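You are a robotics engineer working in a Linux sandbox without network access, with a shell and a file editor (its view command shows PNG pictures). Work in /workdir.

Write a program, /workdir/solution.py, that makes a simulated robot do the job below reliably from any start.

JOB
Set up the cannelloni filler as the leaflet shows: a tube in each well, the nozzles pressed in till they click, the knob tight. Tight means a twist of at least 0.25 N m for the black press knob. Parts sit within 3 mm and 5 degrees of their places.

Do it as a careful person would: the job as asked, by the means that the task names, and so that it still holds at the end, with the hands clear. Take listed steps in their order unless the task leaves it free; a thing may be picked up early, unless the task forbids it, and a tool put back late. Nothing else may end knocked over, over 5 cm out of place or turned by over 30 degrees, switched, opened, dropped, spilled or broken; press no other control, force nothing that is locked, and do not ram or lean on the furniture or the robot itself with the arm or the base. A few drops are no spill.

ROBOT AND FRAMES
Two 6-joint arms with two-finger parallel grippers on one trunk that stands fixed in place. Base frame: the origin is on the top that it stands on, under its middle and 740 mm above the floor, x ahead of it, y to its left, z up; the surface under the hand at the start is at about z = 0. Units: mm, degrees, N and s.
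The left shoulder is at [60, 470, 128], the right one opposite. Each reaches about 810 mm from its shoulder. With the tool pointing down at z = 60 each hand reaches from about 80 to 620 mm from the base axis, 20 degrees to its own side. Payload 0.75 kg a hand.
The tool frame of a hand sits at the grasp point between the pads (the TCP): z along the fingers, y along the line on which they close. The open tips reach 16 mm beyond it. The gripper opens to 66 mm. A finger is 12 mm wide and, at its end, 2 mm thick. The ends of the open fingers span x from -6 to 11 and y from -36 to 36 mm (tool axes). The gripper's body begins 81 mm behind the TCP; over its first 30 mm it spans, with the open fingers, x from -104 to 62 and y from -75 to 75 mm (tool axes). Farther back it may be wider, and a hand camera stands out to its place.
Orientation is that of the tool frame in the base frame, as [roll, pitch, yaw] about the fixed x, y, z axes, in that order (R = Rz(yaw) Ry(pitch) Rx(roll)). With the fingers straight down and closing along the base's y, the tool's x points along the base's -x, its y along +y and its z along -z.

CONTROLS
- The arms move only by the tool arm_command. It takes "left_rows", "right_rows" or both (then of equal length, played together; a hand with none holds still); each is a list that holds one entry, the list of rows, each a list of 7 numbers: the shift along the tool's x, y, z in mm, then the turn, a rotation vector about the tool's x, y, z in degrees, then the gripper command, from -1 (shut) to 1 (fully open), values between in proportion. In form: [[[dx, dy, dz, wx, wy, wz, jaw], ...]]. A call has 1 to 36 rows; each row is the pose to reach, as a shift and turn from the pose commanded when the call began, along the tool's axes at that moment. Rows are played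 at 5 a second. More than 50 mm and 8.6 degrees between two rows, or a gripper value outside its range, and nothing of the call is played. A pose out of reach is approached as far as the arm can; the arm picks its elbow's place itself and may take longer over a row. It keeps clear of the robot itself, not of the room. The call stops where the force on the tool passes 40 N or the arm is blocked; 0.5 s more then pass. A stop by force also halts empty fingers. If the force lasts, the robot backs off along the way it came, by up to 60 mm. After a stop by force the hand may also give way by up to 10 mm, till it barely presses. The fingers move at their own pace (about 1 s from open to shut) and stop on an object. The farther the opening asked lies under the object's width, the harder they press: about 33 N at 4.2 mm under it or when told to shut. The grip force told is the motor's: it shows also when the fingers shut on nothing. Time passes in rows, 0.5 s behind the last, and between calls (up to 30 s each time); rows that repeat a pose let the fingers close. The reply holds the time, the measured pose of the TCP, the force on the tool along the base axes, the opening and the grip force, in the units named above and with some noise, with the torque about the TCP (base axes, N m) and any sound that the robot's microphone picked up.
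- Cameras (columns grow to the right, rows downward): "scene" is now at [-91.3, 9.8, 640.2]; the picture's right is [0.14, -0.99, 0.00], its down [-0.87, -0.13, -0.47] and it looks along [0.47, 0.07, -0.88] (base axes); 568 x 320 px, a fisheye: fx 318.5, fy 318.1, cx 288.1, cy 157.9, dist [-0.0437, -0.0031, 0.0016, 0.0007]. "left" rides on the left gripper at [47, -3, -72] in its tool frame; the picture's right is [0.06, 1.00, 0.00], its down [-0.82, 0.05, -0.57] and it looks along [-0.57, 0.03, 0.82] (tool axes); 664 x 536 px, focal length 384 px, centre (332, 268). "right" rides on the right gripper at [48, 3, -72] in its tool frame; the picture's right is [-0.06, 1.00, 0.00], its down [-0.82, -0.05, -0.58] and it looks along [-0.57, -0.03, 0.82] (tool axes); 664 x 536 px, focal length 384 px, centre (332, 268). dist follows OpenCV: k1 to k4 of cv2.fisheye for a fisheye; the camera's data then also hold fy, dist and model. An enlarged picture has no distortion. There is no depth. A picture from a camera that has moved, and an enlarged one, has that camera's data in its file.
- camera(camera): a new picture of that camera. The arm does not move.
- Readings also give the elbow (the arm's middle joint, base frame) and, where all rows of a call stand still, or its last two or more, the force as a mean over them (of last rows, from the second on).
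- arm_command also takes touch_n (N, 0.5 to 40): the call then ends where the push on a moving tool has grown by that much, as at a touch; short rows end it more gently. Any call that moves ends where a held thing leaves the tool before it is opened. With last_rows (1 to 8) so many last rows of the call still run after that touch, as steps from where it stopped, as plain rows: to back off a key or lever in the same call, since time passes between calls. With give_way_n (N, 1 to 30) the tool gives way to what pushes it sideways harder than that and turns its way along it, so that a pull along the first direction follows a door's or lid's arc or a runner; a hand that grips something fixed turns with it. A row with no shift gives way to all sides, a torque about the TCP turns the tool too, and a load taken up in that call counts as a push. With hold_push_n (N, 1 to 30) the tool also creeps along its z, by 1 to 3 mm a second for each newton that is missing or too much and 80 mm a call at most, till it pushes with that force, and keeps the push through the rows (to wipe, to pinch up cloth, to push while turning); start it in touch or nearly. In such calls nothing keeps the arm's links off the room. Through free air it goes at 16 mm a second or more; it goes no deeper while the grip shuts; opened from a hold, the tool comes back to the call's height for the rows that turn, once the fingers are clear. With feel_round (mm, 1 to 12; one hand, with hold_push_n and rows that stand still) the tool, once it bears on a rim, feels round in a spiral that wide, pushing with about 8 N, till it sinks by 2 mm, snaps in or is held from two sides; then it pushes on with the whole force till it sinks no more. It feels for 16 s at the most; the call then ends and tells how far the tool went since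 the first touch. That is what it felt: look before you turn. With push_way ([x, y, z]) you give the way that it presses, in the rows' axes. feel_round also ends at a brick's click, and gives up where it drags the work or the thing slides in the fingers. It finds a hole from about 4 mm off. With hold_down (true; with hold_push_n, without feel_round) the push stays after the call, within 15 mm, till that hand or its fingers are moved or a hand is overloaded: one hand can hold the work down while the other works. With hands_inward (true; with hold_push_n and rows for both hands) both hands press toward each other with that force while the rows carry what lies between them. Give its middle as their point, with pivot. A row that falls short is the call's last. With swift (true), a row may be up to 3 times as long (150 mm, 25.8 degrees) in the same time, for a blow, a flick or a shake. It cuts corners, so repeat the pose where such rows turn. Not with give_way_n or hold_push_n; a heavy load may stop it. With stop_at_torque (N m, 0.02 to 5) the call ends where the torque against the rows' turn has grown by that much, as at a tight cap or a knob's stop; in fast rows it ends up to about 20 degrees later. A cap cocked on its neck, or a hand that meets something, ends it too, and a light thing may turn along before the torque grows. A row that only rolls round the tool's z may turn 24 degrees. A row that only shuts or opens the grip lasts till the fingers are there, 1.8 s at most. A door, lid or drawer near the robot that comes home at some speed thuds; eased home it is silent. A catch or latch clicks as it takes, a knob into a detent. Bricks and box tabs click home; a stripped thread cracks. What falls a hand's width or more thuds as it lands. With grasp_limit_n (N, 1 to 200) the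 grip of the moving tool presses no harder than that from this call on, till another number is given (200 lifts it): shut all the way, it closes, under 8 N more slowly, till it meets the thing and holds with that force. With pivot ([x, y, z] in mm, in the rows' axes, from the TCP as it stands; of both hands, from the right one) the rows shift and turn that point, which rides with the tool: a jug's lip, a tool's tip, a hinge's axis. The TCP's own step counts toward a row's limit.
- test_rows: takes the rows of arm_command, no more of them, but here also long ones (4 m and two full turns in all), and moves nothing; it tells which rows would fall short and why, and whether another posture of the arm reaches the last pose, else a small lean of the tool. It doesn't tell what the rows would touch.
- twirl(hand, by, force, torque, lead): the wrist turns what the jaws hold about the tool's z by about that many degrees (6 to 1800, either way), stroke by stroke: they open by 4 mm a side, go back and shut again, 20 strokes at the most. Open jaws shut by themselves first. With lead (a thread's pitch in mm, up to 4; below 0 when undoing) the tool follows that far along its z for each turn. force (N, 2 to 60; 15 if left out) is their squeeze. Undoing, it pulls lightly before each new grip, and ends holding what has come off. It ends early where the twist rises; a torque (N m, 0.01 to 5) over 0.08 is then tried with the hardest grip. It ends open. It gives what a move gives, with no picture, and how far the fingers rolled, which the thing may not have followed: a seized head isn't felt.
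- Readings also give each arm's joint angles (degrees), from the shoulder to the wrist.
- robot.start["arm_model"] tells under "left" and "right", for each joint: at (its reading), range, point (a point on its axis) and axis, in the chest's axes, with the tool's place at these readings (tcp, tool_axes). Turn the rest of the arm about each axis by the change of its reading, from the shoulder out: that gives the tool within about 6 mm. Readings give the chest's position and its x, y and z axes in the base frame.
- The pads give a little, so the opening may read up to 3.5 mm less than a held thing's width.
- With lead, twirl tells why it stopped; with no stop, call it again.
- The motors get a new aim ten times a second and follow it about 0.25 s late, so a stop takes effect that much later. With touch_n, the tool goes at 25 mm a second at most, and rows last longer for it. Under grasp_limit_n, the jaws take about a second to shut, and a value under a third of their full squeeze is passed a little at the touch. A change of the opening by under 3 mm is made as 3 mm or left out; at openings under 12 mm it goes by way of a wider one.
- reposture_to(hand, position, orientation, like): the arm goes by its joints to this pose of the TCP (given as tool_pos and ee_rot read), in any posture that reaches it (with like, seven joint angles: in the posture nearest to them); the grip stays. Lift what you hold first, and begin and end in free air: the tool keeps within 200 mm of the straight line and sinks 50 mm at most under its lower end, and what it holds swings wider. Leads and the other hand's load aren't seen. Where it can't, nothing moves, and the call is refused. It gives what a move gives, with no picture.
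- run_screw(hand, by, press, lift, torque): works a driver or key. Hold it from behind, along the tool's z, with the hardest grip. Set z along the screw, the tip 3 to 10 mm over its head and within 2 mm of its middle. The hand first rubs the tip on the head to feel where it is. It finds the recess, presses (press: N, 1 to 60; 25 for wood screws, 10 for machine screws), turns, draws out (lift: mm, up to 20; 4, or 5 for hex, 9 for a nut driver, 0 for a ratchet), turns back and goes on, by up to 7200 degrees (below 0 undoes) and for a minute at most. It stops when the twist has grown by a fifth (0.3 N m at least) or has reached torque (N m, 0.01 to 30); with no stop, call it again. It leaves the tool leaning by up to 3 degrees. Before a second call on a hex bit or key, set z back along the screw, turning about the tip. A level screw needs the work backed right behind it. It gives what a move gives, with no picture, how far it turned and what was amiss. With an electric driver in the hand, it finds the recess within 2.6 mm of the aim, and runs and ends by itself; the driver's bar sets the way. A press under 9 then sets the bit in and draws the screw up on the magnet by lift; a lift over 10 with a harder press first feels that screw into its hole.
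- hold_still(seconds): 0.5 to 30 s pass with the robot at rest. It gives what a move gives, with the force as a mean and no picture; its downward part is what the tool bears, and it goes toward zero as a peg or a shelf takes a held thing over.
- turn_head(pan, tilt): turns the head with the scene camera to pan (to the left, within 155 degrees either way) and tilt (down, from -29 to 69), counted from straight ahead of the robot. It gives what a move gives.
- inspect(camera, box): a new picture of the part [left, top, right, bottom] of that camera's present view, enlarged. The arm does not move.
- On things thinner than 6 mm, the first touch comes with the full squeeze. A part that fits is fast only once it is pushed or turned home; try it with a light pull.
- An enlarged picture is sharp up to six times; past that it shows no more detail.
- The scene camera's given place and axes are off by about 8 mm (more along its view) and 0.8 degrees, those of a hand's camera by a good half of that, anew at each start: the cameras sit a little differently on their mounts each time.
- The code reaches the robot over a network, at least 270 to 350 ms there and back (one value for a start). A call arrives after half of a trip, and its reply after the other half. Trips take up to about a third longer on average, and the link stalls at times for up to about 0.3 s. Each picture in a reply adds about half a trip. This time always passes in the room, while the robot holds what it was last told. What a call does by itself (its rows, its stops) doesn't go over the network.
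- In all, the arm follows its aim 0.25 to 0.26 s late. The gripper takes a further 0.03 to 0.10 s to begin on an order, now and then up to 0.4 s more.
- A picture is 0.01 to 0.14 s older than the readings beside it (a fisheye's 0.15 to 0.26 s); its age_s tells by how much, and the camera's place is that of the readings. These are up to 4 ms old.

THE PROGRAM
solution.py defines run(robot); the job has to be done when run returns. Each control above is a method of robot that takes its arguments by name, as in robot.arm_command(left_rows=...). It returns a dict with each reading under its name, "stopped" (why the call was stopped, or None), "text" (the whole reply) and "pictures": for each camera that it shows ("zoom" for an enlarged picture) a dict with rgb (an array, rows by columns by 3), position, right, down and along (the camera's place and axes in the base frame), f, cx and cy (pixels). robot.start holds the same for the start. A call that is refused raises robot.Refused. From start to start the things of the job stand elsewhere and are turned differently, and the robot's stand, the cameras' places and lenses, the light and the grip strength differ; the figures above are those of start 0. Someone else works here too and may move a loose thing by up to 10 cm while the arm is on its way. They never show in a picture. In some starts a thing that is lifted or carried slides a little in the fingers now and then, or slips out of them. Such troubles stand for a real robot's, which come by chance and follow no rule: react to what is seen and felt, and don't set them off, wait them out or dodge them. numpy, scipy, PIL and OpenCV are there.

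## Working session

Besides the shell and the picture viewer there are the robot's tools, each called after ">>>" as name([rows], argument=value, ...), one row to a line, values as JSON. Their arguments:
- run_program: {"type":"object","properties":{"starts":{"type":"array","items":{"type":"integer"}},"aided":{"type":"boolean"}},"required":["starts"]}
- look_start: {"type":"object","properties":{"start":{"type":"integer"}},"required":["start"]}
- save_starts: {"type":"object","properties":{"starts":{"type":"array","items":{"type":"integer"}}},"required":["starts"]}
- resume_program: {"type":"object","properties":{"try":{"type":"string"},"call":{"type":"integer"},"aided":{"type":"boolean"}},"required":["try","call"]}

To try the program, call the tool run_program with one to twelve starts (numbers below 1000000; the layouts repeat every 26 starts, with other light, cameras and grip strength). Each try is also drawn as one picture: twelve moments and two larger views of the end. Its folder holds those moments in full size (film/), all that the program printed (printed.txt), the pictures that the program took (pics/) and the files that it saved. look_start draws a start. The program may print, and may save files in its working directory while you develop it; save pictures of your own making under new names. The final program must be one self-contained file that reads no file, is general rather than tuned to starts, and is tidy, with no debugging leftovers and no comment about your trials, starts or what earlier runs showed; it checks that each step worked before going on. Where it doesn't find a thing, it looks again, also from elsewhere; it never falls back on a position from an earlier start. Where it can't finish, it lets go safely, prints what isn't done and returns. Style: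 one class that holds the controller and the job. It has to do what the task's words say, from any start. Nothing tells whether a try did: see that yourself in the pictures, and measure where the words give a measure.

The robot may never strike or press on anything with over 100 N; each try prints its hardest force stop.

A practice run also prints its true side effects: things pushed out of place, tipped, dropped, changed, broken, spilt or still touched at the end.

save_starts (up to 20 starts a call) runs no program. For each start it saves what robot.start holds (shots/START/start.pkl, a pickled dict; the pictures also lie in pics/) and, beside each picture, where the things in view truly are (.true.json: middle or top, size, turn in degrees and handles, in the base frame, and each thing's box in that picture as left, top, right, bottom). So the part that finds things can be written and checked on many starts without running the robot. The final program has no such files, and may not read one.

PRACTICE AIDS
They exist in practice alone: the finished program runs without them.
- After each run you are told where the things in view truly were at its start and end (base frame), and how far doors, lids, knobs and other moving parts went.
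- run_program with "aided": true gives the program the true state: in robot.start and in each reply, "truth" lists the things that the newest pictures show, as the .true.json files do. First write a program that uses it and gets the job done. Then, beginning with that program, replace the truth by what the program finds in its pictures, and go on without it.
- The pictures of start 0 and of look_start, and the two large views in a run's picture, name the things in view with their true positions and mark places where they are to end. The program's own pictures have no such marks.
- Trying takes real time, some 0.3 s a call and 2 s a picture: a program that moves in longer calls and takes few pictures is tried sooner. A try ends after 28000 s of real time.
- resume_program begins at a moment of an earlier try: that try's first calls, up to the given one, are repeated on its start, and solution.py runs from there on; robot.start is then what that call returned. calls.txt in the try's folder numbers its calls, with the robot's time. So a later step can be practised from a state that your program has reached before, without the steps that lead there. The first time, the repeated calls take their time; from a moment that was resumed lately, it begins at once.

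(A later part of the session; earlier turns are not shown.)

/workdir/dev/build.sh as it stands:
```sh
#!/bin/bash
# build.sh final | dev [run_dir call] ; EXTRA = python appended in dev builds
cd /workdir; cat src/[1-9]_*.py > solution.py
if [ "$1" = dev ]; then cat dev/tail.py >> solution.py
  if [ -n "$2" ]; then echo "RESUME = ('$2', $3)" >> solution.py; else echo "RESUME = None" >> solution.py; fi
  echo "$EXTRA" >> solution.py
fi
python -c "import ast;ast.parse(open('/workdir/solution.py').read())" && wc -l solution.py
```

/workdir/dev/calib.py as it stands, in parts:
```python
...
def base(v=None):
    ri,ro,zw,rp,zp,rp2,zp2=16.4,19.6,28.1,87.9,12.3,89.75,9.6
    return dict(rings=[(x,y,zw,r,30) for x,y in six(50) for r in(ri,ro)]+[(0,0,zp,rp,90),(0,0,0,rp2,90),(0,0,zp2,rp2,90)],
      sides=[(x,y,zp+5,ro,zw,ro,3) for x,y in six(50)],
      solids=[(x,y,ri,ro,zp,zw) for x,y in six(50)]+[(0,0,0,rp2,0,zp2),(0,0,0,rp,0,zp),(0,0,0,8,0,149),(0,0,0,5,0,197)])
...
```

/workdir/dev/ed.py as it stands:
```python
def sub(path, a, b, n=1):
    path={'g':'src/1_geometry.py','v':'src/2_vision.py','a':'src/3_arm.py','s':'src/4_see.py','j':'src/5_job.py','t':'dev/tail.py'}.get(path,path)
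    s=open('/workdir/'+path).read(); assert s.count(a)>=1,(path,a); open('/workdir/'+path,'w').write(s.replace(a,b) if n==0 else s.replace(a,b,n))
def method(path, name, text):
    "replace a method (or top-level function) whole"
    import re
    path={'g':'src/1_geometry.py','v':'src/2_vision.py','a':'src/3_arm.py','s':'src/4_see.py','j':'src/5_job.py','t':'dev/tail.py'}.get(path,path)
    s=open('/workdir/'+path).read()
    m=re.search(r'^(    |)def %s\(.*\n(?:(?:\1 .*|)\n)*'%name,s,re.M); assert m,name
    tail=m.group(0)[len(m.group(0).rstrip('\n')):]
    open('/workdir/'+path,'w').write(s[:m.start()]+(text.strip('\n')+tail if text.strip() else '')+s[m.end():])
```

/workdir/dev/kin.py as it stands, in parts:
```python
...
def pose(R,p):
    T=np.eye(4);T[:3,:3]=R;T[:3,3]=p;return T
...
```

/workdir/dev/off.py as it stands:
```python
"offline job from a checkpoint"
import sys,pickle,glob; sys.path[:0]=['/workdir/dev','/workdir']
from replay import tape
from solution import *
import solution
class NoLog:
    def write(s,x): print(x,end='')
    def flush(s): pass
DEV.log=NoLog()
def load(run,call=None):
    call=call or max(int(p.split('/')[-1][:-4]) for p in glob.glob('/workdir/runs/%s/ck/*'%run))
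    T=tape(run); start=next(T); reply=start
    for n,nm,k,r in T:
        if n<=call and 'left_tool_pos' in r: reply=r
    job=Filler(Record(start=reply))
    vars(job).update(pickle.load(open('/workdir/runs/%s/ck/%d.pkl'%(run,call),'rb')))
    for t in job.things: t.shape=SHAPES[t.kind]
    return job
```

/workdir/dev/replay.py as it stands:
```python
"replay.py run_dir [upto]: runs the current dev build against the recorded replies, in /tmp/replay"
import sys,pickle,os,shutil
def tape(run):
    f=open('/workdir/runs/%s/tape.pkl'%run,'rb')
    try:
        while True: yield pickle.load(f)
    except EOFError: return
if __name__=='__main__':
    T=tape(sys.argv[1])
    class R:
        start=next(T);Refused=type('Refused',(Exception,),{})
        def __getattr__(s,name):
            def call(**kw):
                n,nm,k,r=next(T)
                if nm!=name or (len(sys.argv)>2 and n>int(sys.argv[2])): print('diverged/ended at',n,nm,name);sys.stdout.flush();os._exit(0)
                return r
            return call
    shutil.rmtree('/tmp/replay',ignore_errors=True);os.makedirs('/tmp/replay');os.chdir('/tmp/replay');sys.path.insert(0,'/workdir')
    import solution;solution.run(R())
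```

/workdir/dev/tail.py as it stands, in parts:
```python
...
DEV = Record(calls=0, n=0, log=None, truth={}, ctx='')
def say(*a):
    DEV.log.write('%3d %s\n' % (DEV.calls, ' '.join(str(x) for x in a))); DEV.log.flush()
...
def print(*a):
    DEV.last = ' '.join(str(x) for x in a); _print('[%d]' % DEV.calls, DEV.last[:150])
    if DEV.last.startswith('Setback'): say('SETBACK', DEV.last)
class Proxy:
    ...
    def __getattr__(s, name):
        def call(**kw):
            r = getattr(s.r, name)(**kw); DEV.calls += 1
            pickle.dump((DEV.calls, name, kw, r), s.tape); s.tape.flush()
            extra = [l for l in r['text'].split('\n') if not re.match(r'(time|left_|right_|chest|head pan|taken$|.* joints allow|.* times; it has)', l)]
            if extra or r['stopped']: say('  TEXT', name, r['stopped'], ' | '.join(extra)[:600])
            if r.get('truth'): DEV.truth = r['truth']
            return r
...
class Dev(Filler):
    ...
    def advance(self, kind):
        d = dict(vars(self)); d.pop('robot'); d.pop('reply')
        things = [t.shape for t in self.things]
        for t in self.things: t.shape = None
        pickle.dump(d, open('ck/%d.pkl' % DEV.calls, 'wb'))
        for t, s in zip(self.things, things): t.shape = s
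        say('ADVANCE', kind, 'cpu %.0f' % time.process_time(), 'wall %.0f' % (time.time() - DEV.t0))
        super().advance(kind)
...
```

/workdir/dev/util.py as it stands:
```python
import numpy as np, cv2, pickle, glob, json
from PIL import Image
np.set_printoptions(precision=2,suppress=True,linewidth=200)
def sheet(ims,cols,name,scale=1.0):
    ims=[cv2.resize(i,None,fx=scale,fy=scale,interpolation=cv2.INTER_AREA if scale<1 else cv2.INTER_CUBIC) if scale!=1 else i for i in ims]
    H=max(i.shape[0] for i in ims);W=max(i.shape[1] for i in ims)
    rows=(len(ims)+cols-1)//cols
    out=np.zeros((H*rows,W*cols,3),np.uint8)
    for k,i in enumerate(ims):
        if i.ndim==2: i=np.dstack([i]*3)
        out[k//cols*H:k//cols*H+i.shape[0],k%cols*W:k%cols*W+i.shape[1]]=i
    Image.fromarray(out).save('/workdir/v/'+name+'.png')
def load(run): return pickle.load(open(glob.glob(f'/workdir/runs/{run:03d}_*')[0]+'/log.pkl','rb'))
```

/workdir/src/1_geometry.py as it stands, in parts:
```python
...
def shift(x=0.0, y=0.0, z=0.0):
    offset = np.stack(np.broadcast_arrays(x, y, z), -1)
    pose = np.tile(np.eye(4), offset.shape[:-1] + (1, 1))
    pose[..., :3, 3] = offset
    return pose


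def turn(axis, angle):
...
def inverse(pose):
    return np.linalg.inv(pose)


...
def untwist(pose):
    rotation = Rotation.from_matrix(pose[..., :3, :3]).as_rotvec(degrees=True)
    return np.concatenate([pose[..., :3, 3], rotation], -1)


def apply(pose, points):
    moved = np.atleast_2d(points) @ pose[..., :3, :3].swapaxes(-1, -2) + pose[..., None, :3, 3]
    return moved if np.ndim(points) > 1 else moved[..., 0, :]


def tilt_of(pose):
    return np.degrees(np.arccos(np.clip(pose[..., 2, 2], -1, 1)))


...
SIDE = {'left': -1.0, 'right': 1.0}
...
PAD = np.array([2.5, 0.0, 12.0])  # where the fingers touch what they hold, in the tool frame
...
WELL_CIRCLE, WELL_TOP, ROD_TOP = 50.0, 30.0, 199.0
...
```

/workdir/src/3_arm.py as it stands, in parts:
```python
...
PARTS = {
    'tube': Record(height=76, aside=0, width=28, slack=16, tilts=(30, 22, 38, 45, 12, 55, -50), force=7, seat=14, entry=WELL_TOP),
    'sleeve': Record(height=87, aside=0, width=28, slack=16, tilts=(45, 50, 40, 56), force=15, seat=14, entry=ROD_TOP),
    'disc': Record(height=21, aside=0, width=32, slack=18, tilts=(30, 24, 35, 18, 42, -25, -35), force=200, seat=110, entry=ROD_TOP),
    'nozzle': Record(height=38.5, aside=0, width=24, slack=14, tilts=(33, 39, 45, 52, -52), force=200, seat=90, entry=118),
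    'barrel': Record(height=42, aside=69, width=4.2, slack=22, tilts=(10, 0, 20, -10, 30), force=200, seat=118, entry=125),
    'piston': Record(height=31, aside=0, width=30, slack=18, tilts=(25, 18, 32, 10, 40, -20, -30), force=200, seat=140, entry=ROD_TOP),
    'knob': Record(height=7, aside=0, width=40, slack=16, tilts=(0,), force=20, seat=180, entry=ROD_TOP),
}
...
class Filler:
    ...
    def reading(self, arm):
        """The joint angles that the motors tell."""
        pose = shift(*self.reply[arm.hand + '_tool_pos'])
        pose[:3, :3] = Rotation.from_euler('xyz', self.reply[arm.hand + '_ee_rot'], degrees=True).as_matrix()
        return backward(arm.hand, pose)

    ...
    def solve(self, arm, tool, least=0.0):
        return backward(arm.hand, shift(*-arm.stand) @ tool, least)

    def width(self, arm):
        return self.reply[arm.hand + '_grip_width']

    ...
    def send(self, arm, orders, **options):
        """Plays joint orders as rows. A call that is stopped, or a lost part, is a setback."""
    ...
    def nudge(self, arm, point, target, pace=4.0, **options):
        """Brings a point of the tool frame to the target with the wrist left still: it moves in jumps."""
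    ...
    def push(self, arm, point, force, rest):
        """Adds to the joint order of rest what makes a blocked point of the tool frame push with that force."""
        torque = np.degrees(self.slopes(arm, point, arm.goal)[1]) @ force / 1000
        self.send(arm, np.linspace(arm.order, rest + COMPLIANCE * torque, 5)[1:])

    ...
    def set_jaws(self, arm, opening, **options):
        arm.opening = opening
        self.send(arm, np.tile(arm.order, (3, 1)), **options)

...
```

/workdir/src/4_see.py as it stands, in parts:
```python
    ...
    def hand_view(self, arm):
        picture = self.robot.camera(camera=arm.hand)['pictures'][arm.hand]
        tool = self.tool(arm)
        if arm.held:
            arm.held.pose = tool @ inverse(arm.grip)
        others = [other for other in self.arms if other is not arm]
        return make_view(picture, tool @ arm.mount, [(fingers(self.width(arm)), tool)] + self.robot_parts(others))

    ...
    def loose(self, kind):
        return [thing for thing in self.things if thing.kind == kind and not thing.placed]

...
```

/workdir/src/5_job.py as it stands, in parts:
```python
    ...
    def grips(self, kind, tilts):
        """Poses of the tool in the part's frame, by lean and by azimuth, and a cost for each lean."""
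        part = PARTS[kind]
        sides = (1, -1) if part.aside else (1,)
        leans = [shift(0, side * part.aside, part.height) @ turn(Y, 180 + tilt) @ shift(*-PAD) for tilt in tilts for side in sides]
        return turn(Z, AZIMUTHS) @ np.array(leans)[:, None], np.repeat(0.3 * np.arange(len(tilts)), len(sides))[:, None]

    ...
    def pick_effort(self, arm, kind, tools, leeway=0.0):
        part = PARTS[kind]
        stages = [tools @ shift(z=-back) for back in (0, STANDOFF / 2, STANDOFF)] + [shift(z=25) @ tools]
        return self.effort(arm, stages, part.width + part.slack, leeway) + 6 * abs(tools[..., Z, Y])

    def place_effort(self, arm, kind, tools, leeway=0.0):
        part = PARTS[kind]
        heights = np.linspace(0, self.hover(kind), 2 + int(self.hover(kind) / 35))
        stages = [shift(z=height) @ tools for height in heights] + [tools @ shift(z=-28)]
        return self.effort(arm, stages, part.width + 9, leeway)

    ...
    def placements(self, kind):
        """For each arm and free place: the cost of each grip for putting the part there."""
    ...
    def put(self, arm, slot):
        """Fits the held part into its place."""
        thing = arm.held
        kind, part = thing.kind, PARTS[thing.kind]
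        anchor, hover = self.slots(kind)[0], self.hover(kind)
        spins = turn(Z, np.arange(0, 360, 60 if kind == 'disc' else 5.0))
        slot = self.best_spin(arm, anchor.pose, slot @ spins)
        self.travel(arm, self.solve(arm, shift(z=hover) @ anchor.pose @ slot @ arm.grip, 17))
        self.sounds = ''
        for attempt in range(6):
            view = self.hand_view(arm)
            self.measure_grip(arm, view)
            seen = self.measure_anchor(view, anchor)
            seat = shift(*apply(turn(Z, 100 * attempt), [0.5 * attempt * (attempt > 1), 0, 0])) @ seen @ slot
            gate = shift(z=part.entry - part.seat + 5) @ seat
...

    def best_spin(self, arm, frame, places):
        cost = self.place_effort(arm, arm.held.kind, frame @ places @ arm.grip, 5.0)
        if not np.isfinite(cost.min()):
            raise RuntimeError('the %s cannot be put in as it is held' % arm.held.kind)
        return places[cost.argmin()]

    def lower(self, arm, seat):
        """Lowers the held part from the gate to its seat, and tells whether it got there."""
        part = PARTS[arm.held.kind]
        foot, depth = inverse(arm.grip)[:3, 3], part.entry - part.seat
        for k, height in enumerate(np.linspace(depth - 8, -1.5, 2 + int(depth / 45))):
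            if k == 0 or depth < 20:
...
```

```bash
cd /workdir && ls v | head -50; ls shots | head -40; cat > /tmp/k.py <<'E'
import sys; sys.path.insert(0,'/workdir/dev')
from off import *
for run,call in (('015_start0',294),('015_start5',336),('015_start3',337),('015_start10',248)):
    job=load(run,call)
    print(run,'base',job.base.pose[:3,3])
    for t in job.things:
        if not t.placed: print('  ',t.kind,apply(t.pose,t.shape.middle))
    k=job.loose('knob')
    pl=job.placements('knob')
    for o in pl: print('  place',o.arm.hand,np.isfinite(o.cost).sum(), o.cost.min())
    grips=job.grips('knob',(0,))[0]
    for arm in job.arms:
        if k:
            c=job.pick_effort(arm,'knob',k[0].pose@grips); print('  pick',arm.hand,np.isfinite(c).sum(),c.min())
        tool=job.base.pose@shift(z=208)@grips[0,0]
        print('   q',job.solve(arm,tool)-arm.offset, arm.offset)
E
python /tmp/k.py
```

```text
a.png
b.png
c.png
ov.png
s0.png
scenes.png
0
1
10
11
12
2
3
4
5
6
7
8
9
[0] 015_start0 base [319.4   9.3   0. ]
[0]    base [319.4   9.3  20. ]
[0]    leaflet [534.2 -13.5   0.9]
[0]    block [ 259.7 -191.2   17.7]
[0]    tube [117.4 295.5  45. ]
[0]    tube [182.2 132.7  45. ]
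[0]    tube [384.  163.3  45. ]
[0]    tube [181.7 241.3  44.9]
[0]    tube [288.6 528.4  45. ]
[0]    tube [287.8 419.1  45. ]
[0]    knob [ 419.  -358.4    8.3]
[0]   place left 0 inf
[0]   place left 36 3.4037571518303604
[0]   place left 36 3.382112243780571
[0]   place left 36 3.493695476255704
[0]   place right 0 inf
[0]   place right 0 inf
[0]   place right 0 inf
[0]   place right 0 inf
[0]   pick left 0 inf
[0]    q [ 59.9  49.1  11.6   0.9 117.6  90.2] [ 0.4  0.2 -0.4 -0.9  1.9  0.4]
[0]   pick right 0 inf
[0]    q [ 60.6  49.9  11.1   2.7 117.1  36.4] [ 0.8  0.3  0.1 -2.7  1.5 -5.3]
[0] 015_start5 base [324.4 -90.8   0. ]
[0]    base [324.4 -90.8  20. ]
[0]    leaflet [535.4 -94.1   0. ]
[0]    block [ 261.  -290.8   17.8]
[0]    tube [408.  310.5  45.1]
[0]    tube [175.3 -52.8  45. ]
[0]    tube [165.1  32.4  45.1]
[0]    tube [144.2 163.2  45. ]
[0]    tube [216.8 122.5  45. ]
[0]    tube [309.2 113.7  45. ]
[0]    knob [ 467.1 -441.9    8.7]
[0]   place left 0 inf
[0]   place left 0 inf
[0]   place left 0 inf
[0]   place left 0 inf
[0]   place right 36 3.2472063580359483
[0]   place right 36 3.439117310819202
[0]   place right 36 3.630570531564105
[0]   place right 36 3.8214562861751435
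[0]   pick left 0 inf
[0]    q [ 65.3  53.5  10.8  -2.3 116.1  93.3] [-0.7 -0.4  0.5  2.3 -0.4  1. ]
[0]   pick right 0 inf
[0]    q [55.7 22.4 59.5 -1.7 98.  25. ] [-0.7 -0.3  0.3  1.7  0.1  0.2]
[0] 015_start3 base [323.4 -91.2   0. ]
[0]    base [323.4 -91.2  20. ]
[0]    leaflet [542.2 -74.6   0.9]
[0]    block [ 262.7 -291.2   17.8]
[0]    tube [375.1 354.1  45. ]
[0]    tube [207.4 269.6  45. ]
[0]    tube [191.3  48.8  43.9]
[0]    tube [487.6 285.2  45.1]
[0]    tube [295.8 183.8  44.7]
[0]    tube [152.3 367.5  45. ]
[0]    knob [ 451.5 -454.2   10.7]
[0]   place left 0 inf
[0]   place left 0 inf
[0]   place left 0 inf
[0]   place left 0 inf
[0]   place right 36 3.245793798118892
[0]   place right 36 3.437780560584372
[0]   place right 36 3.6293937881254004
[0]   place right 36 3.8203948503084426
[0]   pick left 0 inf
[0]    q [ 65.2  53.8  11.   -2.6 116.   94.8] [-0.4 -0.7  0.2  2.6 -0.4 -0. ]
[0]   pick right 34 3.365617313365154
[0]    q [55.9 22.5 59.4 -2.1 97.8 24.2] [-0.7 -0.3  0.2  2.1  0.4  1. ]
[0] 015_start10 base [326.1 -90.9   0. ]
[0]    base [326.1 -90.9  20. ]
[0]    leaflet [543.  -91.5   0.5]
[0]    block [ 264.5 -291.    17.8]
[0]    tube [391.4 353.5  45. ]
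[0]    tube [252.7 120.7  45. ]
[0]    tube [411.8  49.4  47.3]
[0]    tube [112.2  87.3  45. ]
[0]    tube [260.9 182.4  45. ]
[0]    tube [452.4 -22.1  47.4]
[0]    knob [ 517.  -455.4    9.5]
[0]   place left 0 inf
[0]   place left 0 inf
[0]   place left 0 inf
[0]   place left 0 inf
[0]   place right 36 3.250429948399763
[0]   place right 36 3.4419910273259164
[0]   place right 36 3.633336559719674
[0]   place right 36 3.8239983264748973
[0]   pick left 0 inf
[0]    q [ 63.7  53.2  11.    1.3 117.   93.1] [ 0.7 -0.2  0.2 -1.3 -1.3  1.1]
[0]   pick right 34 5.039948216264268
[0]    q [53.9 21.9 60.1  2.3 98.4 27.4] [ 0.8  0.1 -0.3 -2.3 -0.2 -2.6]
```

View /workdir/start0/pics/000_scene.png

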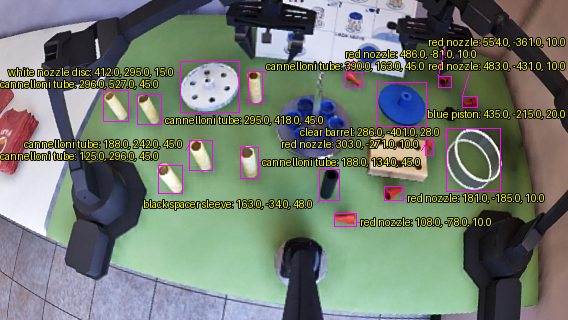

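```bash
cd /workdir && python - <<'E'
import sys; sys.path.insert(0,'dev')
from ed import *
sub('a',"'knob': Record(height=7,","'knob': Record(height=9.5,")
sub('j',"""        leans = [shift(0, side * part.aside, part.height) @ turn(Y, 180 + tilt) @ shift(*-PAD) for tilt in tilts for side in sides]""",
"""        pad = PAD * [kind != 'knob', 1, 1]
        leans = [shift(0, side * part.aside, part.height) @ turn(Y, 180 + tilt) @ shift(*-pad) for tilt in tilts for side in sides]""")
method('j','best_spin','''
    def best_spin(self, arm, frame, places):
        """The handiest of the places. For the knob, the wrist is wound back."""
        tools = frame @ places @ arm.grip
        cost = self.place_effort(arm, arm.held.kind, tools, 5.0)
        if arm.held.kind == 'knob':
            cost += abs(SIDE[arm.hand] * self.solve(arm, tools)[:, 5] + 150) / 10
        if not np.isfinite(cost.min()):
            raise RuntimeError('the %s cannot be put in as it is held' % arm.held.kind)
        return places[cost.argmin()]
''')
sub('t',"|taken$|.* joints allow|","|taken$|.*stops so far|.* joints allow|")
E
cat > /tmp/extra.py <<'E'
SKIP = ('tube',)
def _screw(self, arm, seat):
    foot = inverse(arm.grip)[:3, 3]; side = SIDE[arm.hand]
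    def rep(tag): say('   >>', tag, 'foot', apply(self.tool(arm), foot) - seat[:3, 3], 'tilt %.1f' % (180 - tilt_of(self.tool(arm))), 'q', self.reading(arm), 'T', self.reply[arm.hand + '_wrist_torque'][2], 'F', self.reply[arm.hand + '_ft_force'], self.reply.get('heard'))
    say('grip', untwist(inverse(arm.grip) @ turn(Y, 180)))
    top = seat[:3, 3] + [0, 0, ROD_TOP - PARTS['knob'].seat]
    rep('gate')
    self.nudge(arm, foot, top - [0, 0, 1]); rep('-1')
    self.nudge(arm, foot, top - [0, 0, 4]); rep('-4')
    rest = arm.order
    self.push(arm, foot, np.array([0, 0, -4.]), rest); rep('push')
    self.hand_view(arm)
    for k in range(3):
        d = np.array([0, 0, 0, 0, 0, side * 100.])
        arm.goal = arm.goal + d; rest = rest + d
        self.send(arm, [arm.order + d]); rep('turn')
    self.hand_view(arm)
    self.push(arm, foot, np.array([0, 0, 10.]), rest); rep('pull')
    self.push(arm, foot, np.array([0, 0, 0.]), rest); rep('rest')
    self.set_jaws(arm, 50) if not setattr(arm, 'held', None) else 0; rep('open')
    d = np.array([0, 0, 0, 0, 0, -side * 180.]); arm.goal = arm.goal + d; self.send(arm, [arm.order + d]); rep('back')
    self.hand_view(arm)
    for by in (360, 1800, 1800, 1800, 900):
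        self.reply = self.robot.twirl(hand=arm.hand, by=by, force=15, torque=0.4, lead=1.25); DEV.log.write(self.reply['text'] + '\n'); rep('twirl')
        say({k: v for k, v in self.reply.items() if not k.startswith(('left', 'right', 'text', 'pict', 'truth', 'chest'))})
        self.hand_view(arm)
    raise KeyError('end')
Dev.screw = _screw
E
EXTRA="$(cat /tmp/extra.py)" bash dev/build.sh dev 015_start10 248
```

```text
1537 solution.py
```

>>> resume_program(try="015_start10", call=248, aided=true)

```text
start 10: the program ran to its end; ended at 558 s after 0 calls; force stops 0; side effects: none; picture: runs/016_start10/film.png
truly, at the start (base frame, mm): cannelloni tube middle [250.0, 121.0, 45.0], turned 70.0 degrees; cannelloni tube middle [408.0, 51.0, 45.0], turned -21.0 degrees; cannelloni tube middle [387.0, 353.0, 45.0], turned 83.0 degrees; cannelloni tube middle [258.0, 182.0, 45.0], turned 24.0 degrees; cannelloni tube middle [449.0, -20.0, 45.0], turned 12.0 degrees; cannelloni tube middle [110.0, 86.0, 45.0], turned 10.0 degrees; black spacer sleeve middle [167.0, -179.0, 48.0], turned 132.0 degrees; white nozzle disc middle [416.0, 210.0, 15.0], turned 15.0 degrees; clear barrel middle [236.0, -539.0, 28.0], turned 89.0 degrees; blue piston middle [446.0, -273.0, 20.0], turned -96.0 degrees; red nozzle middle [301.0, -409.0, 10.0], turned -47.0 degrees; red nozzle middle [271.0, 33.0, 10.0], turned -9.0 degrees; red nozzle middle [16.0, -249.0, 10.0], turned -111.0 degrees; red nozzle middle [147.0, -251.0, 10.0], turned 140.0 degrees; red nozzle middle [334.0, -254.0, 10.0], turned 114.0 degrees; red nozzle middle [112.0, -128.0, 10.0], turned 171.0 degrees
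truly, at the end (base frame, mm): cannelloni tube middle [250.0, 121.0, 45.0], turned 70.0 degrees; cannelloni tube middle [408.0, 51.0, 45.0], turned -21.0 degrees; cannelloni tube middle [387.0, 353.0, 45.0], turned 83.0 degrees; cannelloni tube middle [258.0, 182.0, 45.0], turned 24.0 degrees; cannelloni tube middle [449.0, -20.0, 45.0], turned 12.0 degrees; cannelloni tube middle [110.0, 86.0, 45.0], turned 10.0 degrees; white nozzle disc middle [325.0, -90.0, 125.0], turned 92.0 degrees; clear barrel middle [325.0, -91.0, 145.0], turned -32.0 degrees; blue piston middle [325.0, -90.0, 160.0], turned -103.0 degrees; red nozzle middle [367.0, -63.0, 111.0], turned 64.0 degrees; black press knob middle [519.0, -454.0, 10.0], turned -27.0 degrees; filler foot middle [325.0, -90.0, 99.0], turned -90.0 degrees; nozzle block middle [265.0, -290.0, 17.0], turned -90.0 degrees; leaflet middle [635.0, -91.0, 133.0], turned -91.0 degrees
[248] FAILED at call 248 AttributeError: Can't get local object 'run.<locals>.<lambda>'
[248] placed 10 cpu 1 wall 0
```

```bash
cd /workdir && python - <<'E'
import sys; sys.path.insert(0,'dev')
from ed import *
sub('t',"d.pop('robot'); d.pop('reply')","d.pop('robot'); d.pop('reply'); d.pop('prepare', None)")
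E
EXTRA="$(cat /tmp/extra.py)" bash dev/build.sh dev 015_start10 248
```

```text
1537 solution.py
```

>>> resume_program(try="015_start10", call=248, aided=true)

```text
start 10: the program ran to its end; ended at 672 s after 35 calls; force stops 0; side effects: none; picture: runs/017_start10/film.png
truly, at the start (base frame, mm): cannelloni tube middle [250.0, 121.0, 45.0], turned 70.0 degrees; cannelloni tube middle [408.0, 51.0, 45.0], turned -21.0 degrees; cannelloni tube middle [387.0, 353.0, 45.0], turned 83.0 degrees; cannelloni tube middle [258.0, 182.0, 45.0], turned 24.0 degrees; cannelloni tube middle [449.0, -20.0, 45.0], turned 12.0 degrees; cannelloni tube middle [110.0, 86.0, 45.0], turned 10.0 degrees; black spacer sleeve middle [167.0, -179.0, 48.0], turned 132.0 degrees; white nozzle disc middle [416.0, 210.0, 15.0], turned 15.0 degrees; clear barrel middle [236.0, -539.0, 28.0], turned 89.0 degrees; blue piston middle [446.0, -273.0, 20.0], turned -96.0 degrees; red nozzle middle [301.0, -409.0, 10.0], turned -47.0 degrees; red nozzle middle [271.0, 33.0, 10.0], turned -9.0 degrees; red nozzle middle [16.0, -249.0, 10.0], turned -111.0 degrees; red nozzle middle [147.0, -251.0, 10.0], turned 140.0 degrees; red nozzle middle [334.0, -254.0, 10.0], turned 114.0 degrees; red nozzle middle [112.0, -128.0, 10.0], turned 171.0 degrees
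truly, at the end (base frame, mm): cannelloni tube middle [250.0, 121.0, 45.0], turned 70.0 degrees; cannelloni tube middle [408.0, 51.0, 45.0], turned -21.0 degrees; cannelloni tube middle [387.0, 353.0, 45.0], turned 83.0 degrees; cannelloni tube middle [258.0, 182.0, 45.0], turned 24.0 degrees; cannelloni tube middle [449.0, -20.0, 45.0], turned 12.0 degrees; cannelloni tube middle [110.0, 86.0, 45.0], turned 10.0 degrees; white nozzle disc middle [325.0, -90.0, 125.0], turned 92.0 degrees; clear barrel middle [325.0, -91.0, 145.0], turned -32.0 degrees; blue piston middle [325.0, -90.0, 160.0], turned -103.0 degrees; black press knob middle [325.0, -90.0, 196.0], turned -175.0 degrees; filler foot middle [325.0, -90.0, 99.0], turned -90.0 degrees; nozzle block middle [265.0, -290.0, 17.0], turned -90.0 degrees; leaflet middle [635.0, -91.0, 133.0], turned -91.0 degrees
[283] FAILED at call 283 KeyError: 'end'
[283] placed 10 cpu 2 wall 122
```

```bash
cd /workdir && grep -vE '^(left_|right_(joint|elbow|ee_rot|grip|finger)|chest|head)' runs/017_start10/log.txt | sed -E 's/ dq \[[^]]*\]//; s/  +/ /g; s/\[ /[/g; s/ \]/]/g; s/array//g' | cut -c1-420; ls runs/017_start10 runs/017_start10/pics
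```

```text
248 ADVANCE knob cpu 0 wall 0
248 PLAN knob 0.1s ('right', ([517. , -455.4, 0.]), 'tilt 0', 'cost 5.5', 'slot', ([0., 0., 180.]))
249 travel/cross r 15 pad [519. -453.6 55.9] err [0.7 -0.3 1.4] F [0.7 0.4 2.6] w 55.5 0.0
250 fit refit knob share 0.80 n 88 [3.6 0.6 -0.9 0. -0.3 -1.5]
251 pick/glide r 4 pad [522.2 -451.3 34.9] err [0.5 1.3 0.3] F [2. 1.1 3.4] w 55.5 0.1
252 pick/glide r 6 pad [522.5 -452.6 8.9] err [0.6 0. 0.2] F [1.9 0.3 2.4] w 55.5 0.1
253 pick/set_jaws r 3 pad [522.3 -453.4 7.4] err [-0.2 -0.8 -1.5] F [0.5 1. 4.] w 41.0 17.6
254 lift/glide r 6 pad [519.2 -453.5 30.6] err [-3.3 -0.9 -3.3] F [0.3 -0.3 -5.1] w 41.0 18.1
255 fit measure_grip knob share 0.61 n 66 [-0.4 0.1 -0.1 0.2 -0.1 0.6]
255 fit measure_grip knob share 0.64 n 70 [-1.9 0.2 1.4 0. 0. 0.7]
255 fit measure_grip knob share 0.63 n 69 [-1.9 0.2 1.4 0.1 -0. 0.9]
257 travel/cross r 54 pad [330.2 -87.4 216.1] err [0.6 1.6 -1.5] F [8.1 10.3 3.] w 40.5 16.3
258 fit measure_grip knob share 0.64 n 68 [0.4 -0.2 -0.4 1. 0. -2.]
258 fit measure_grip knob share 0.78 n 83 [0. -0.4 -0.1 0.6 -0.4 -4.4]
258 fit measure_anchor base share 0.00 n 0 [0. 0. 0. 0. 0. 0.]
259 put/glide r 5 pad [330.1 -90.2 213.5] err [0.4 -0.8 -0.] F [7.3 10.3 2.5] w 40.5 16.8
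260 settle/nudge r 3 pad [329.5 -89.6 214.1] err [-0.1 -0.2 0.6] F [-5.4 -8.6 -5.5] w 40.5 16.4
260 grip [-1.4 -0.1 21.5 0.6 0.7 -143.2]
260 >> gate foot [-0.1 -0.2 24.6] tilt 1.0 q [54.4 21.6 60.8 1.3 98. -143.9] T -0.02 F [-5.4, -8.6, -5.5] None
261 _screw/nudge r 4 pad [329.7 -89.1 209.9] err [-0.1 0.2 2.4] F [0.4 0.1 3.] w 40.5 16.6
261 >> -1 foot [-0. 0.3 20.3] tilt 1.1 q [54.4 22.1 60.9 1.4 98.1 -143.9] T 0.01 F [0.4, 0.1, 3.0] None
262 _screw/nudge r 3 pad [329.7 -89. 206.3] err [-0.1 0.3 1.9] F [0.2 -0.4 1.4] w 40.5 16.9
262 >> -4 foot [-0. 0.3 16.9] tilt 1.5 q [54.5 22.5 60.9 1.3 98.2 -143.8] T 0.04 F [0.2, -0.4, 1.4] None
263 _screw/push r 4 pad [329.8 -89. 204.8] err [0. 0.2 0.4] F [-0.5 -0.8 7.] w 40.5 16.6
263 >> push foot [0.1 0.2 15.3] tilt 1.4 q [54.4 22.4 61.3 1.4 97.8 -143.8] T -0.04 F [-0.5, -0.8, 7.0] None
265 put/_screw r 1 pad [326.7 -92.2 198.4] err [-1.3 0.4 -6.1] F [-2. -2.1 -0.1] w 40.5 16.6
265 >> turn foot [-0.2 2.2 8.8] tilt 2.3 q [54.6 23. 61.6 1.3 97.9 -43.9] T -0.03 F [-2.0, -2.1, -0.1] None
266 put/_screw r 1 pad [323.6 -90.9 196.3] err [-1.3 -0.7 -8.2] F [-1.4 -1.2 -0.2] w 40.5 16.3
266 >> turn foot [1.4 -0.5 6.7] tilt 2.8 q [54.5 23.2 61.7 1.3 98.1 56.2] T -0.01 F [-1.4, -1.2, -0.2] None
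267 put/_screw r 1 pad [326.4 -88.5 195.2] err [-1.4 -0.8 -9.2] F [-5.6 -4.4 -2.1] w 40.2 15.3
267 >> turn foot [-0.5 -2. 5.9] tilt 3.0 q [54.5 23.3 61.8 1.3 98.1 156.] T -0.02 F [-5.6, -4.4, -2.1] None
269 _screw/push r 4 pad [326.7 -87.2 201.7] err [-1.1 0.4 -2.7] F [-1.3 -2. -4.4] w 40.0 16.4
269 >> pull foot [-0.1 -0.6 12.4] tilt 2.3 q [54.5 23.1 60.8 1.4 98.6 156.3] T 0.0 F [-1.3, -2.0, -4.4] None
270 _screw/push r 4 pad [326.7 -87.4 201.2] err [-1.1 0.2 -3.2] F [2.2 3.1 5.3] w 40.0 16.6
270 >> rest foot [-0.1 -0.8 11.9] tilt 2.3 q [54.5 23. 61. 1.4 98.4 156.3] T 0.04 F [2.2, 3.1, 5.3] None
271 _screw/set_jaws r 3 pad [327.6 -86.9 201.] err [-0.3 0.8 -3.4] F [2.8 2.5 2.3] w 50.0 0.1
271 >> open foot [0.8 -0.3 11.7] tilt 2.2 q [54.5 23.1 60.9 1.3 98.3 156.3] T 0.04 F [2.8, 2.5, 2.3] None
272 put/_screw r 1 pad [326. -92.6 200.1] err [-1.1 0. -4.5] F [-2.8 -4. -2.1] w 50.0 0.1
272 >> back foot [0.5 1.8 10.4] tilt 2.3 q [54.5 23. 61.3 1.4 98.3 -23.3] T -0.06 F [-2.8, -4.0, -2.1] None
274 TEXT twirl the force on the tool changed by as much as was asked; the commanded pose is now the measured one stopped: the force on the tool changed by as much as was asked; the commanded pose is now the measured one | fingers rolled: 183.0 | strokes: 3
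time: 657.6
right_tool_pos: [324.4, -89.8, 250.9]
right_ft_force: [-2.8, -2.9, -4.1]
right_wrist_torque: [0.1, -0.15, -0.03]
stopped: the force on the tool changed by as much as was asked; the commanded pose is now the measured one
fingers rolled: 183.0
strokes: 3
274 >> twirl foot [-0.2 0.2 50.2] tilt 3.1 q [54.4 26.2 48.5 1.9 108.8 131.8] T -0.03 F [-2.8, -2.9, -4.1] None
274 {'stopped': 'the force on the tool changed by as much as was asked; the commanded pose is now the measured one', 'time': 657.6, 'head pan, tilt': [-0.1, 61.9], 'fingers rolled': 183.0, 'strokes': 3}
276 TEXT twirl the jaws are shut, and hold nothing fingers rolled: 0.0 | strokes: 0 | stopped: the jaws are shut, and hold nothing
time: 663.1
right_tool_pos: [324.5, -88.8, 252.2]
right_ft_force: [3.4, 4.9, 1.4]
right_mean force: [3.96, 5.48, 2.0]
right_wrist_torque: [0.04, -0.05, -0.01]
fingers rolled: 0.0
strokes: 0
stopped: the jaws are shut, and hold nothing
276 >> twirl foot [-0. 1.3 51.5] tilt 2.7 q [54.4 26.2 48.3 2. 108.6 131.7] T -0.01 F [3.4, 4.9, 1.4] None
276 {'stopped': 'the jaws are shut, and hold nothing', 'time': 663.1, 'head pan, tilt': [-0.1, 61.9], 'fingers rolled': 0.0, 'strokes': 0}
278 TEXT twirl the jaws are shut, and hold nothing fingers rolled: 0.0 | strokes: 0 | stopped: the jaws are shut, and hold nothing
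time: 665.9
right_tool_pos: [324.5, -88.8, 252.2]
right_ft_force: [3.4, 4.9, 2.0]
right_mean force: [3.9, 5.49, 1.93]
right_wrist_torque: [0.02, -0.04, 0.02]
fingers rolled: 0.0
strokes: 0
stopped: the jaws are shut, and hold nothing
278 >> twirl foot [-0. 1.3 51.5] tilt 2.7 q [54.4 26.2 48.3 2. 108.6 131.7] T 0.02 F [3.4, 4.9, 2.0] None
278 {'stopped': 'the jaws are shut, and hold nothing', 'time': 665.9, 'head pan, tilt': [-0.1, 61.9], 'fingers rolled': 0.0, 'strokes': 0}
280 TEXT twirl the jaws are shut, and hold nothing fingers rolled: 0.0 | strokes: 0 | stopped: the jaws are shut, and hold nothing
time: 668.7
right_tool_pos: [324.5, -88.8, 252.3]
right_ft_force: [3.0, 5.7, 1.8]
right_mean force: [3.66, 5.44, 1.95]
right_wrist_torque: [0.05, 0.0, 0.04]
fingers rolled: 0.0
strokes: 0
stopped: the jaws are shut, and hold nothing
280 >> twirl foot [-0. 1.3 51.6] tilt 2.7 q [54.4 26.2 48.3 2. 108.7 131.7] T 0.04 F [3.0, 5.7, 1.8] None
280 {'stopped': 'the jaws are shut, and hold nothing', 'time': 668.7, 'head pan, tilt': [-0.1, 61.9], 'fingers rolled': 0.0, 'strokes': 0}
282 TEXT twirl the jaws are shut, and hold nothing fingers rolled: 0.0 | strokes: 0 | stopped: the jaws are shut, and hold nothing
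time: 671.5
right_tool_pos: [324.5, -88.8, 252.3]
right_ft_force: [4.2, 4.8, 1.0]
right_mean force: [3.9, 5.71, 1.97]
right_wrist_torque: [0.03, -0.03, 0.03]
fingers rolled: 0.0
strokes: 0
stopped: the jaws are shut, and hold nothing
282 >> twirl foot [-0. 1.3 51.6] tilt 2.7 q [54.4 26.2 48.3 2. 108.7 131.7] T 0.03 F [4.2, 4.8, 1.0] None
282 {'stopped': 'the jaws are shut, and hold nothing', 'time': 671.5, 'head pan, tilt': [-0.1, 61.9], 'fingers rolled': 0.0, 'strokes': 0}
283 Traceback (most recent call last):
 File "solution.py", line 1502, in run
 job.work()
 ~~~~~~~~^^
 File "solution.py", line 1399, in work
 self.assemble()
 ~~~~~~~~~~~~~^^
 File "solution.py", line 1411, in assemble
 self.advance(kind)
 ~~~~~~~~~~~~^^^^^^
 File "solution.py", line 1493, in advance
 super().advance(kind)
 ~~~~~~~~~~~~~~~^^^^^^
 File "solution.py", line 1374, in advance
 self.put(plan.arm, plan.slot)
 ~~~~~~~~^^^^^^^^^^^^^^^^^^^^^
 File "solution.py", line 1250, in put
 done = self.screw(arm, seat)
 File "solution.py", line 1536, in _screw
 raise KeyError('end')
KeyError: 'end'

runs/017_start10:
calls.txt
ck
film
film.png
log.txt
ov
pics
printed.txt
servo.pkl
solution.py
tape.pkl

runs/017_start10/pics:
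289_right.json
289_right.png
291_right.json
291_right.png
296_right.json
296_right.png
299_right.json
299_right.png
306_right.json
306_right.png
310_right.json
310_right.png
315_right.json
315_right.png
318_right.json
318_right.png
320_right.json
320_right.png
322_right.json
322_right.png
324_right.json
324_right.png
326_right.json
326_right.png
```

```bash
cd /workdir && python - <<'E'
import sys,glob; sys.path.insert(0,'/workdir/dev')
from util import *
d='/workdir/runs/017_start10/'
fs=sorted(glob.glob(d+'ov/250*'))+sorted(glob.glob(d+'ov/258*measure_grip*'))[-1:]+[d+'pics/%d_right.png'%n for n in (299,306,310,315)]
sheet([np.array(Image.open(f).convert('RGB')) for f in fs],3,'ov',0.85)
E
```

```text
(no output)
```

View /workdir/v/ov.png

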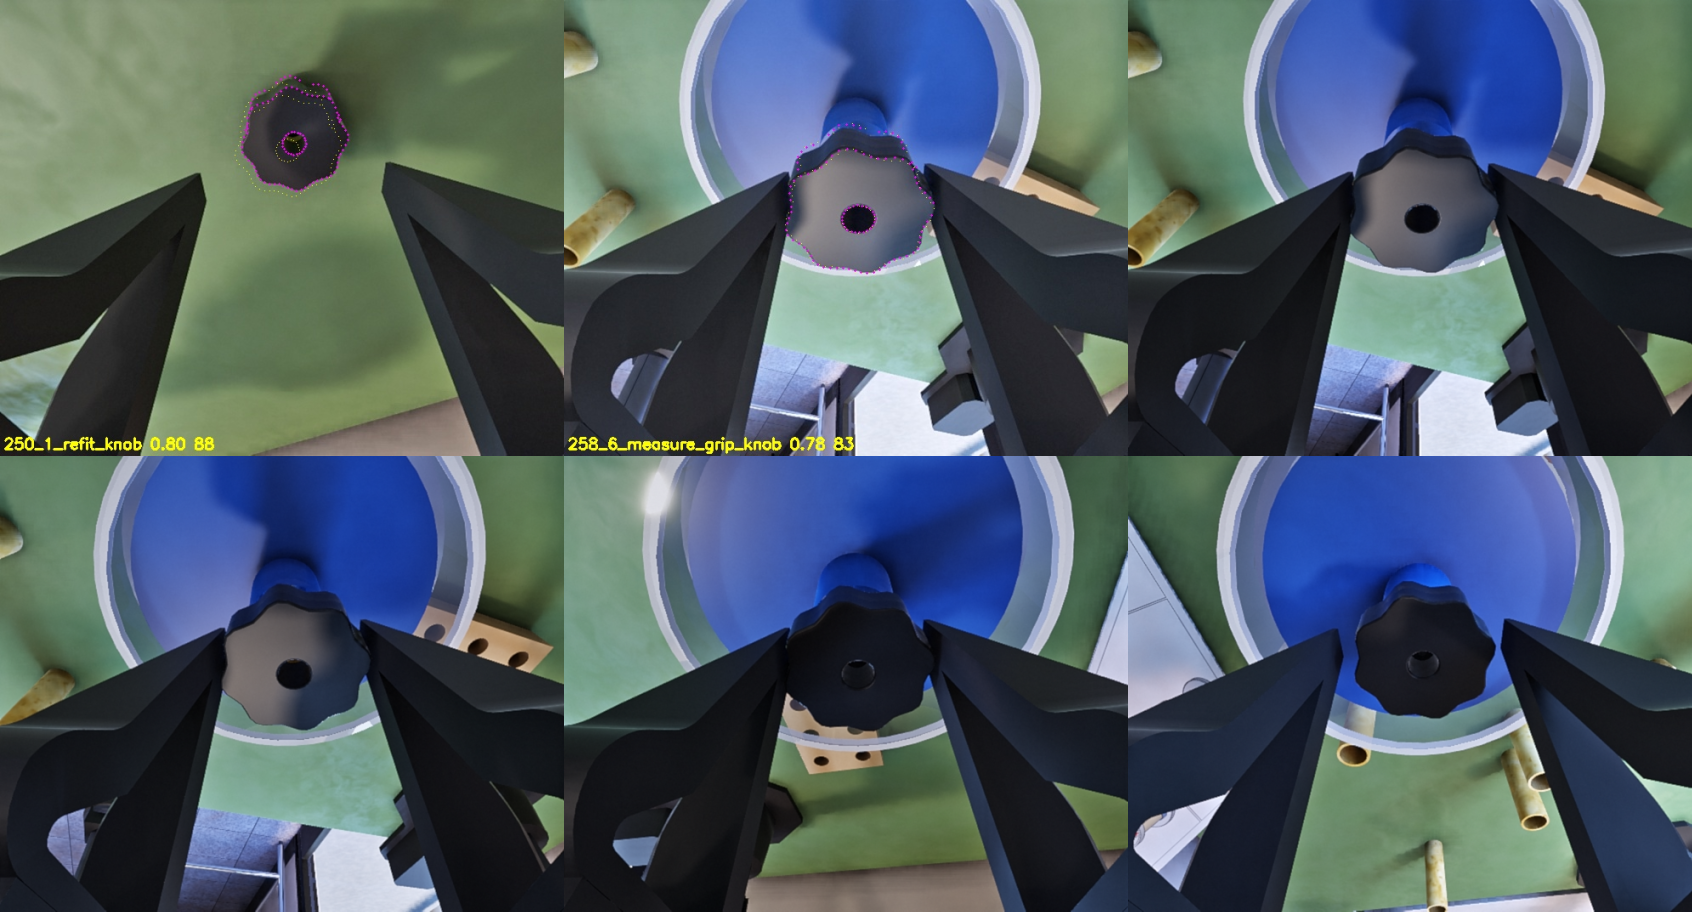

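```bash
cd /workdir && cat > /tmp/extra.py <<'E'
SKIP = ('tube',)
def _screw(self, arm, seat):
    foot = inverse(arm.grip)[:3, 3]; side = SIDE[arm.hand]; knob = arm.held
    def rep(tag): say('   >>', tag, 'foot', apply(self.tool(arm), foot) - seat[:3, 3], 'tilt %.1f' % (180 - tilt_of(self.tool(arm))), 'q6 %.1f lag %.1f' % (self.reading(arm)[5], self.reading(arm)[5] - arm.order[5]), 'T', self.reply[arm.hand + '_wrist_torque'][2], 'F', self.reply[arm.hand + '_ft_force'], self.reply.get('heard'), self.width(arm))
    def truth():
        self.hand_view(arm); say('   TRUE', [{k: v for k, v in t.items() if k != 'box'} for t in DEV.truth if 'knob' in str(t) or 'foot' in str(t)] if isinstance(DEV.truth, list) else str(DEV.truth)[:900])
    def roll(a, **o):
        d = np.array([0, 0, 0, 0, 0, side * a]); arm.goal = arm.goal + d
        self.send(arm, [arm.order + d], **o)
    truth()
    top = seat[:3, 3] + [0, 0, ROD_TOP - PARTS['knob'].seat]
    for h in (4, 8, 11, 14, 17):
        self.nudge(arm, foot, top - [0, 0, h]); rep(-h); truth()
    for stroke in range(9):
        try:
            for k in range(3):
                roll(100., stop_at_torque=0.35); rep('turn')
        except RuntimeError as e:
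            rep('STOP'); truth(); break
        truth()
        arm.held = None; self.set_jaws(arm, 52); rep('open'); truth()
        roll(-300.); rep('back')
        self.set_jaws(arm, 0); rep('shut')
    raise KeyError('end')
Dev.screw = _screw
E
EXTRA="$(cat /tmp/extra.py)" bash dev/build.sh dev 015_start10 248
```

```text
1534 solution.py
```

>>> resume_program(try="015_start10", call=248, aided=true)

```text
start 10: the program ran to its end; ended at 761 s after 99 calls; force stops 0; side effects: none; picture: runs/018_start10/film.png
truly, at the start (base frame, mm): cannelloni tube middle [250.0, 121.0, 45.0], turned 70.0 degrees; cannelloni tube middle [408.0, 51.0, 45.0], turned -21.0 degrees; cannelloni tube middle [387.0, 353.0, 45.0], turned 83.0 degrees; cannelloni tube middle [258.0, 182.0, 45.0], turned 24.0 degrees; cannelloni tube middle [449.0, -20.0, 45.0], turned 12.0 degrees; cannelloni tube middle [110.0, 86.0, 45.0], turned 10.0 degrees; black spacer sleeve middle [167.0, -179.0, 48.0], turned 132.0 degrees; white nozzle disc middle [416.0, 210.0, 15.0], turned 15.0 degrees; clear barrel middle [236.0, -539.0, 28.0], turned 89.0 degrees; blue piston middle [446.0, -273.0, 20.0], turned -96.0 degrees; red nozzle middle [301.0, -409.0, 10.0], turned -47.0 degrees; red nozzle middle [271.0, 33.0, 10.0], turned -9.0 degrees; red nozzle middle [16.0, -249.0, 10.0], turned -111.0 degrees; red nozzle middle [147.0, -251.0, 10.0], turned 140.0 degrees; red nozzle middle [334.0, -254.0, 10.0], turned 114.0 degrees; red nozzle middle [112.0, -128.0, 10.0], turned 171.0 degrees
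truly, at the end (base frame, mm): cannelloni tube middle [250.0, 121.0, 45.0], turned 70.0 degrees; cannelloni tube middle [408.0, 51.0, 45.0], turned -21.0 degrees; cannelloni tube middle [387.0, 353.0, 45.0], turned 83.0 degrees; cannelloni tube middle [258.0, 182.0, 45.0], turned 24.0 degrees; cannelloni tube middle [449.0, -20.0, 45.0], turned 12.0 degrees; cannelloni tube middle [110.0, 86.0, 45.0], turned 10.0 degrees; black spacer sleeve middle [326.0, -90.0, 62.0], turned 90.0 degrees; white nozzle disc middle [325.0, -90.0, 125.0], turned 92.0 degrees; clear barrel middle [325.0, -91.0, 145.0], turned -32.0 degrees; blue piston middle [325.0, -90.0, 160.0], turned -103.0 degrees; red nozzle middle [281.0, -67.0, 111.0], turned 128.0 degrees; red nozzle middle [283.0, -117.0, 111.0], turned -155.0 degrees; black press knob middle [325.0, -90.0, 196.0], turned 15.0 degrees; leaflet middle [635.0, -91.0, 133.0], turned -91.0 degrees; filler foot middle [325.0, -90.0, 99.0], turned -90.0 degrees; nozzle block middle [265.0, -290.0, 17.0], turned -90.0 degrees
[279] Setback: row 1 steps farther than a row can; nothing moved.
[293] Setback: the right arm was stopped: stopped in row 4 (right hand): the held thing left the tool; the commanded pose is now the measured one.
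[300] Setback: the knob is not where it was.
[306] Setback: the knob is not where it was.
[314] Setback: the knob is not where it was.
[322] Setback: the knob is not where it was.
[330] Setback: the knob is not where it was.
[338] Setback: the knob is not where it was.
[346] Setback: the knob is not where it was.
[346] FAILED at call 346 RuntimeError: gave up on the knob
[346] placed 10 cpu 16 wall 242
```

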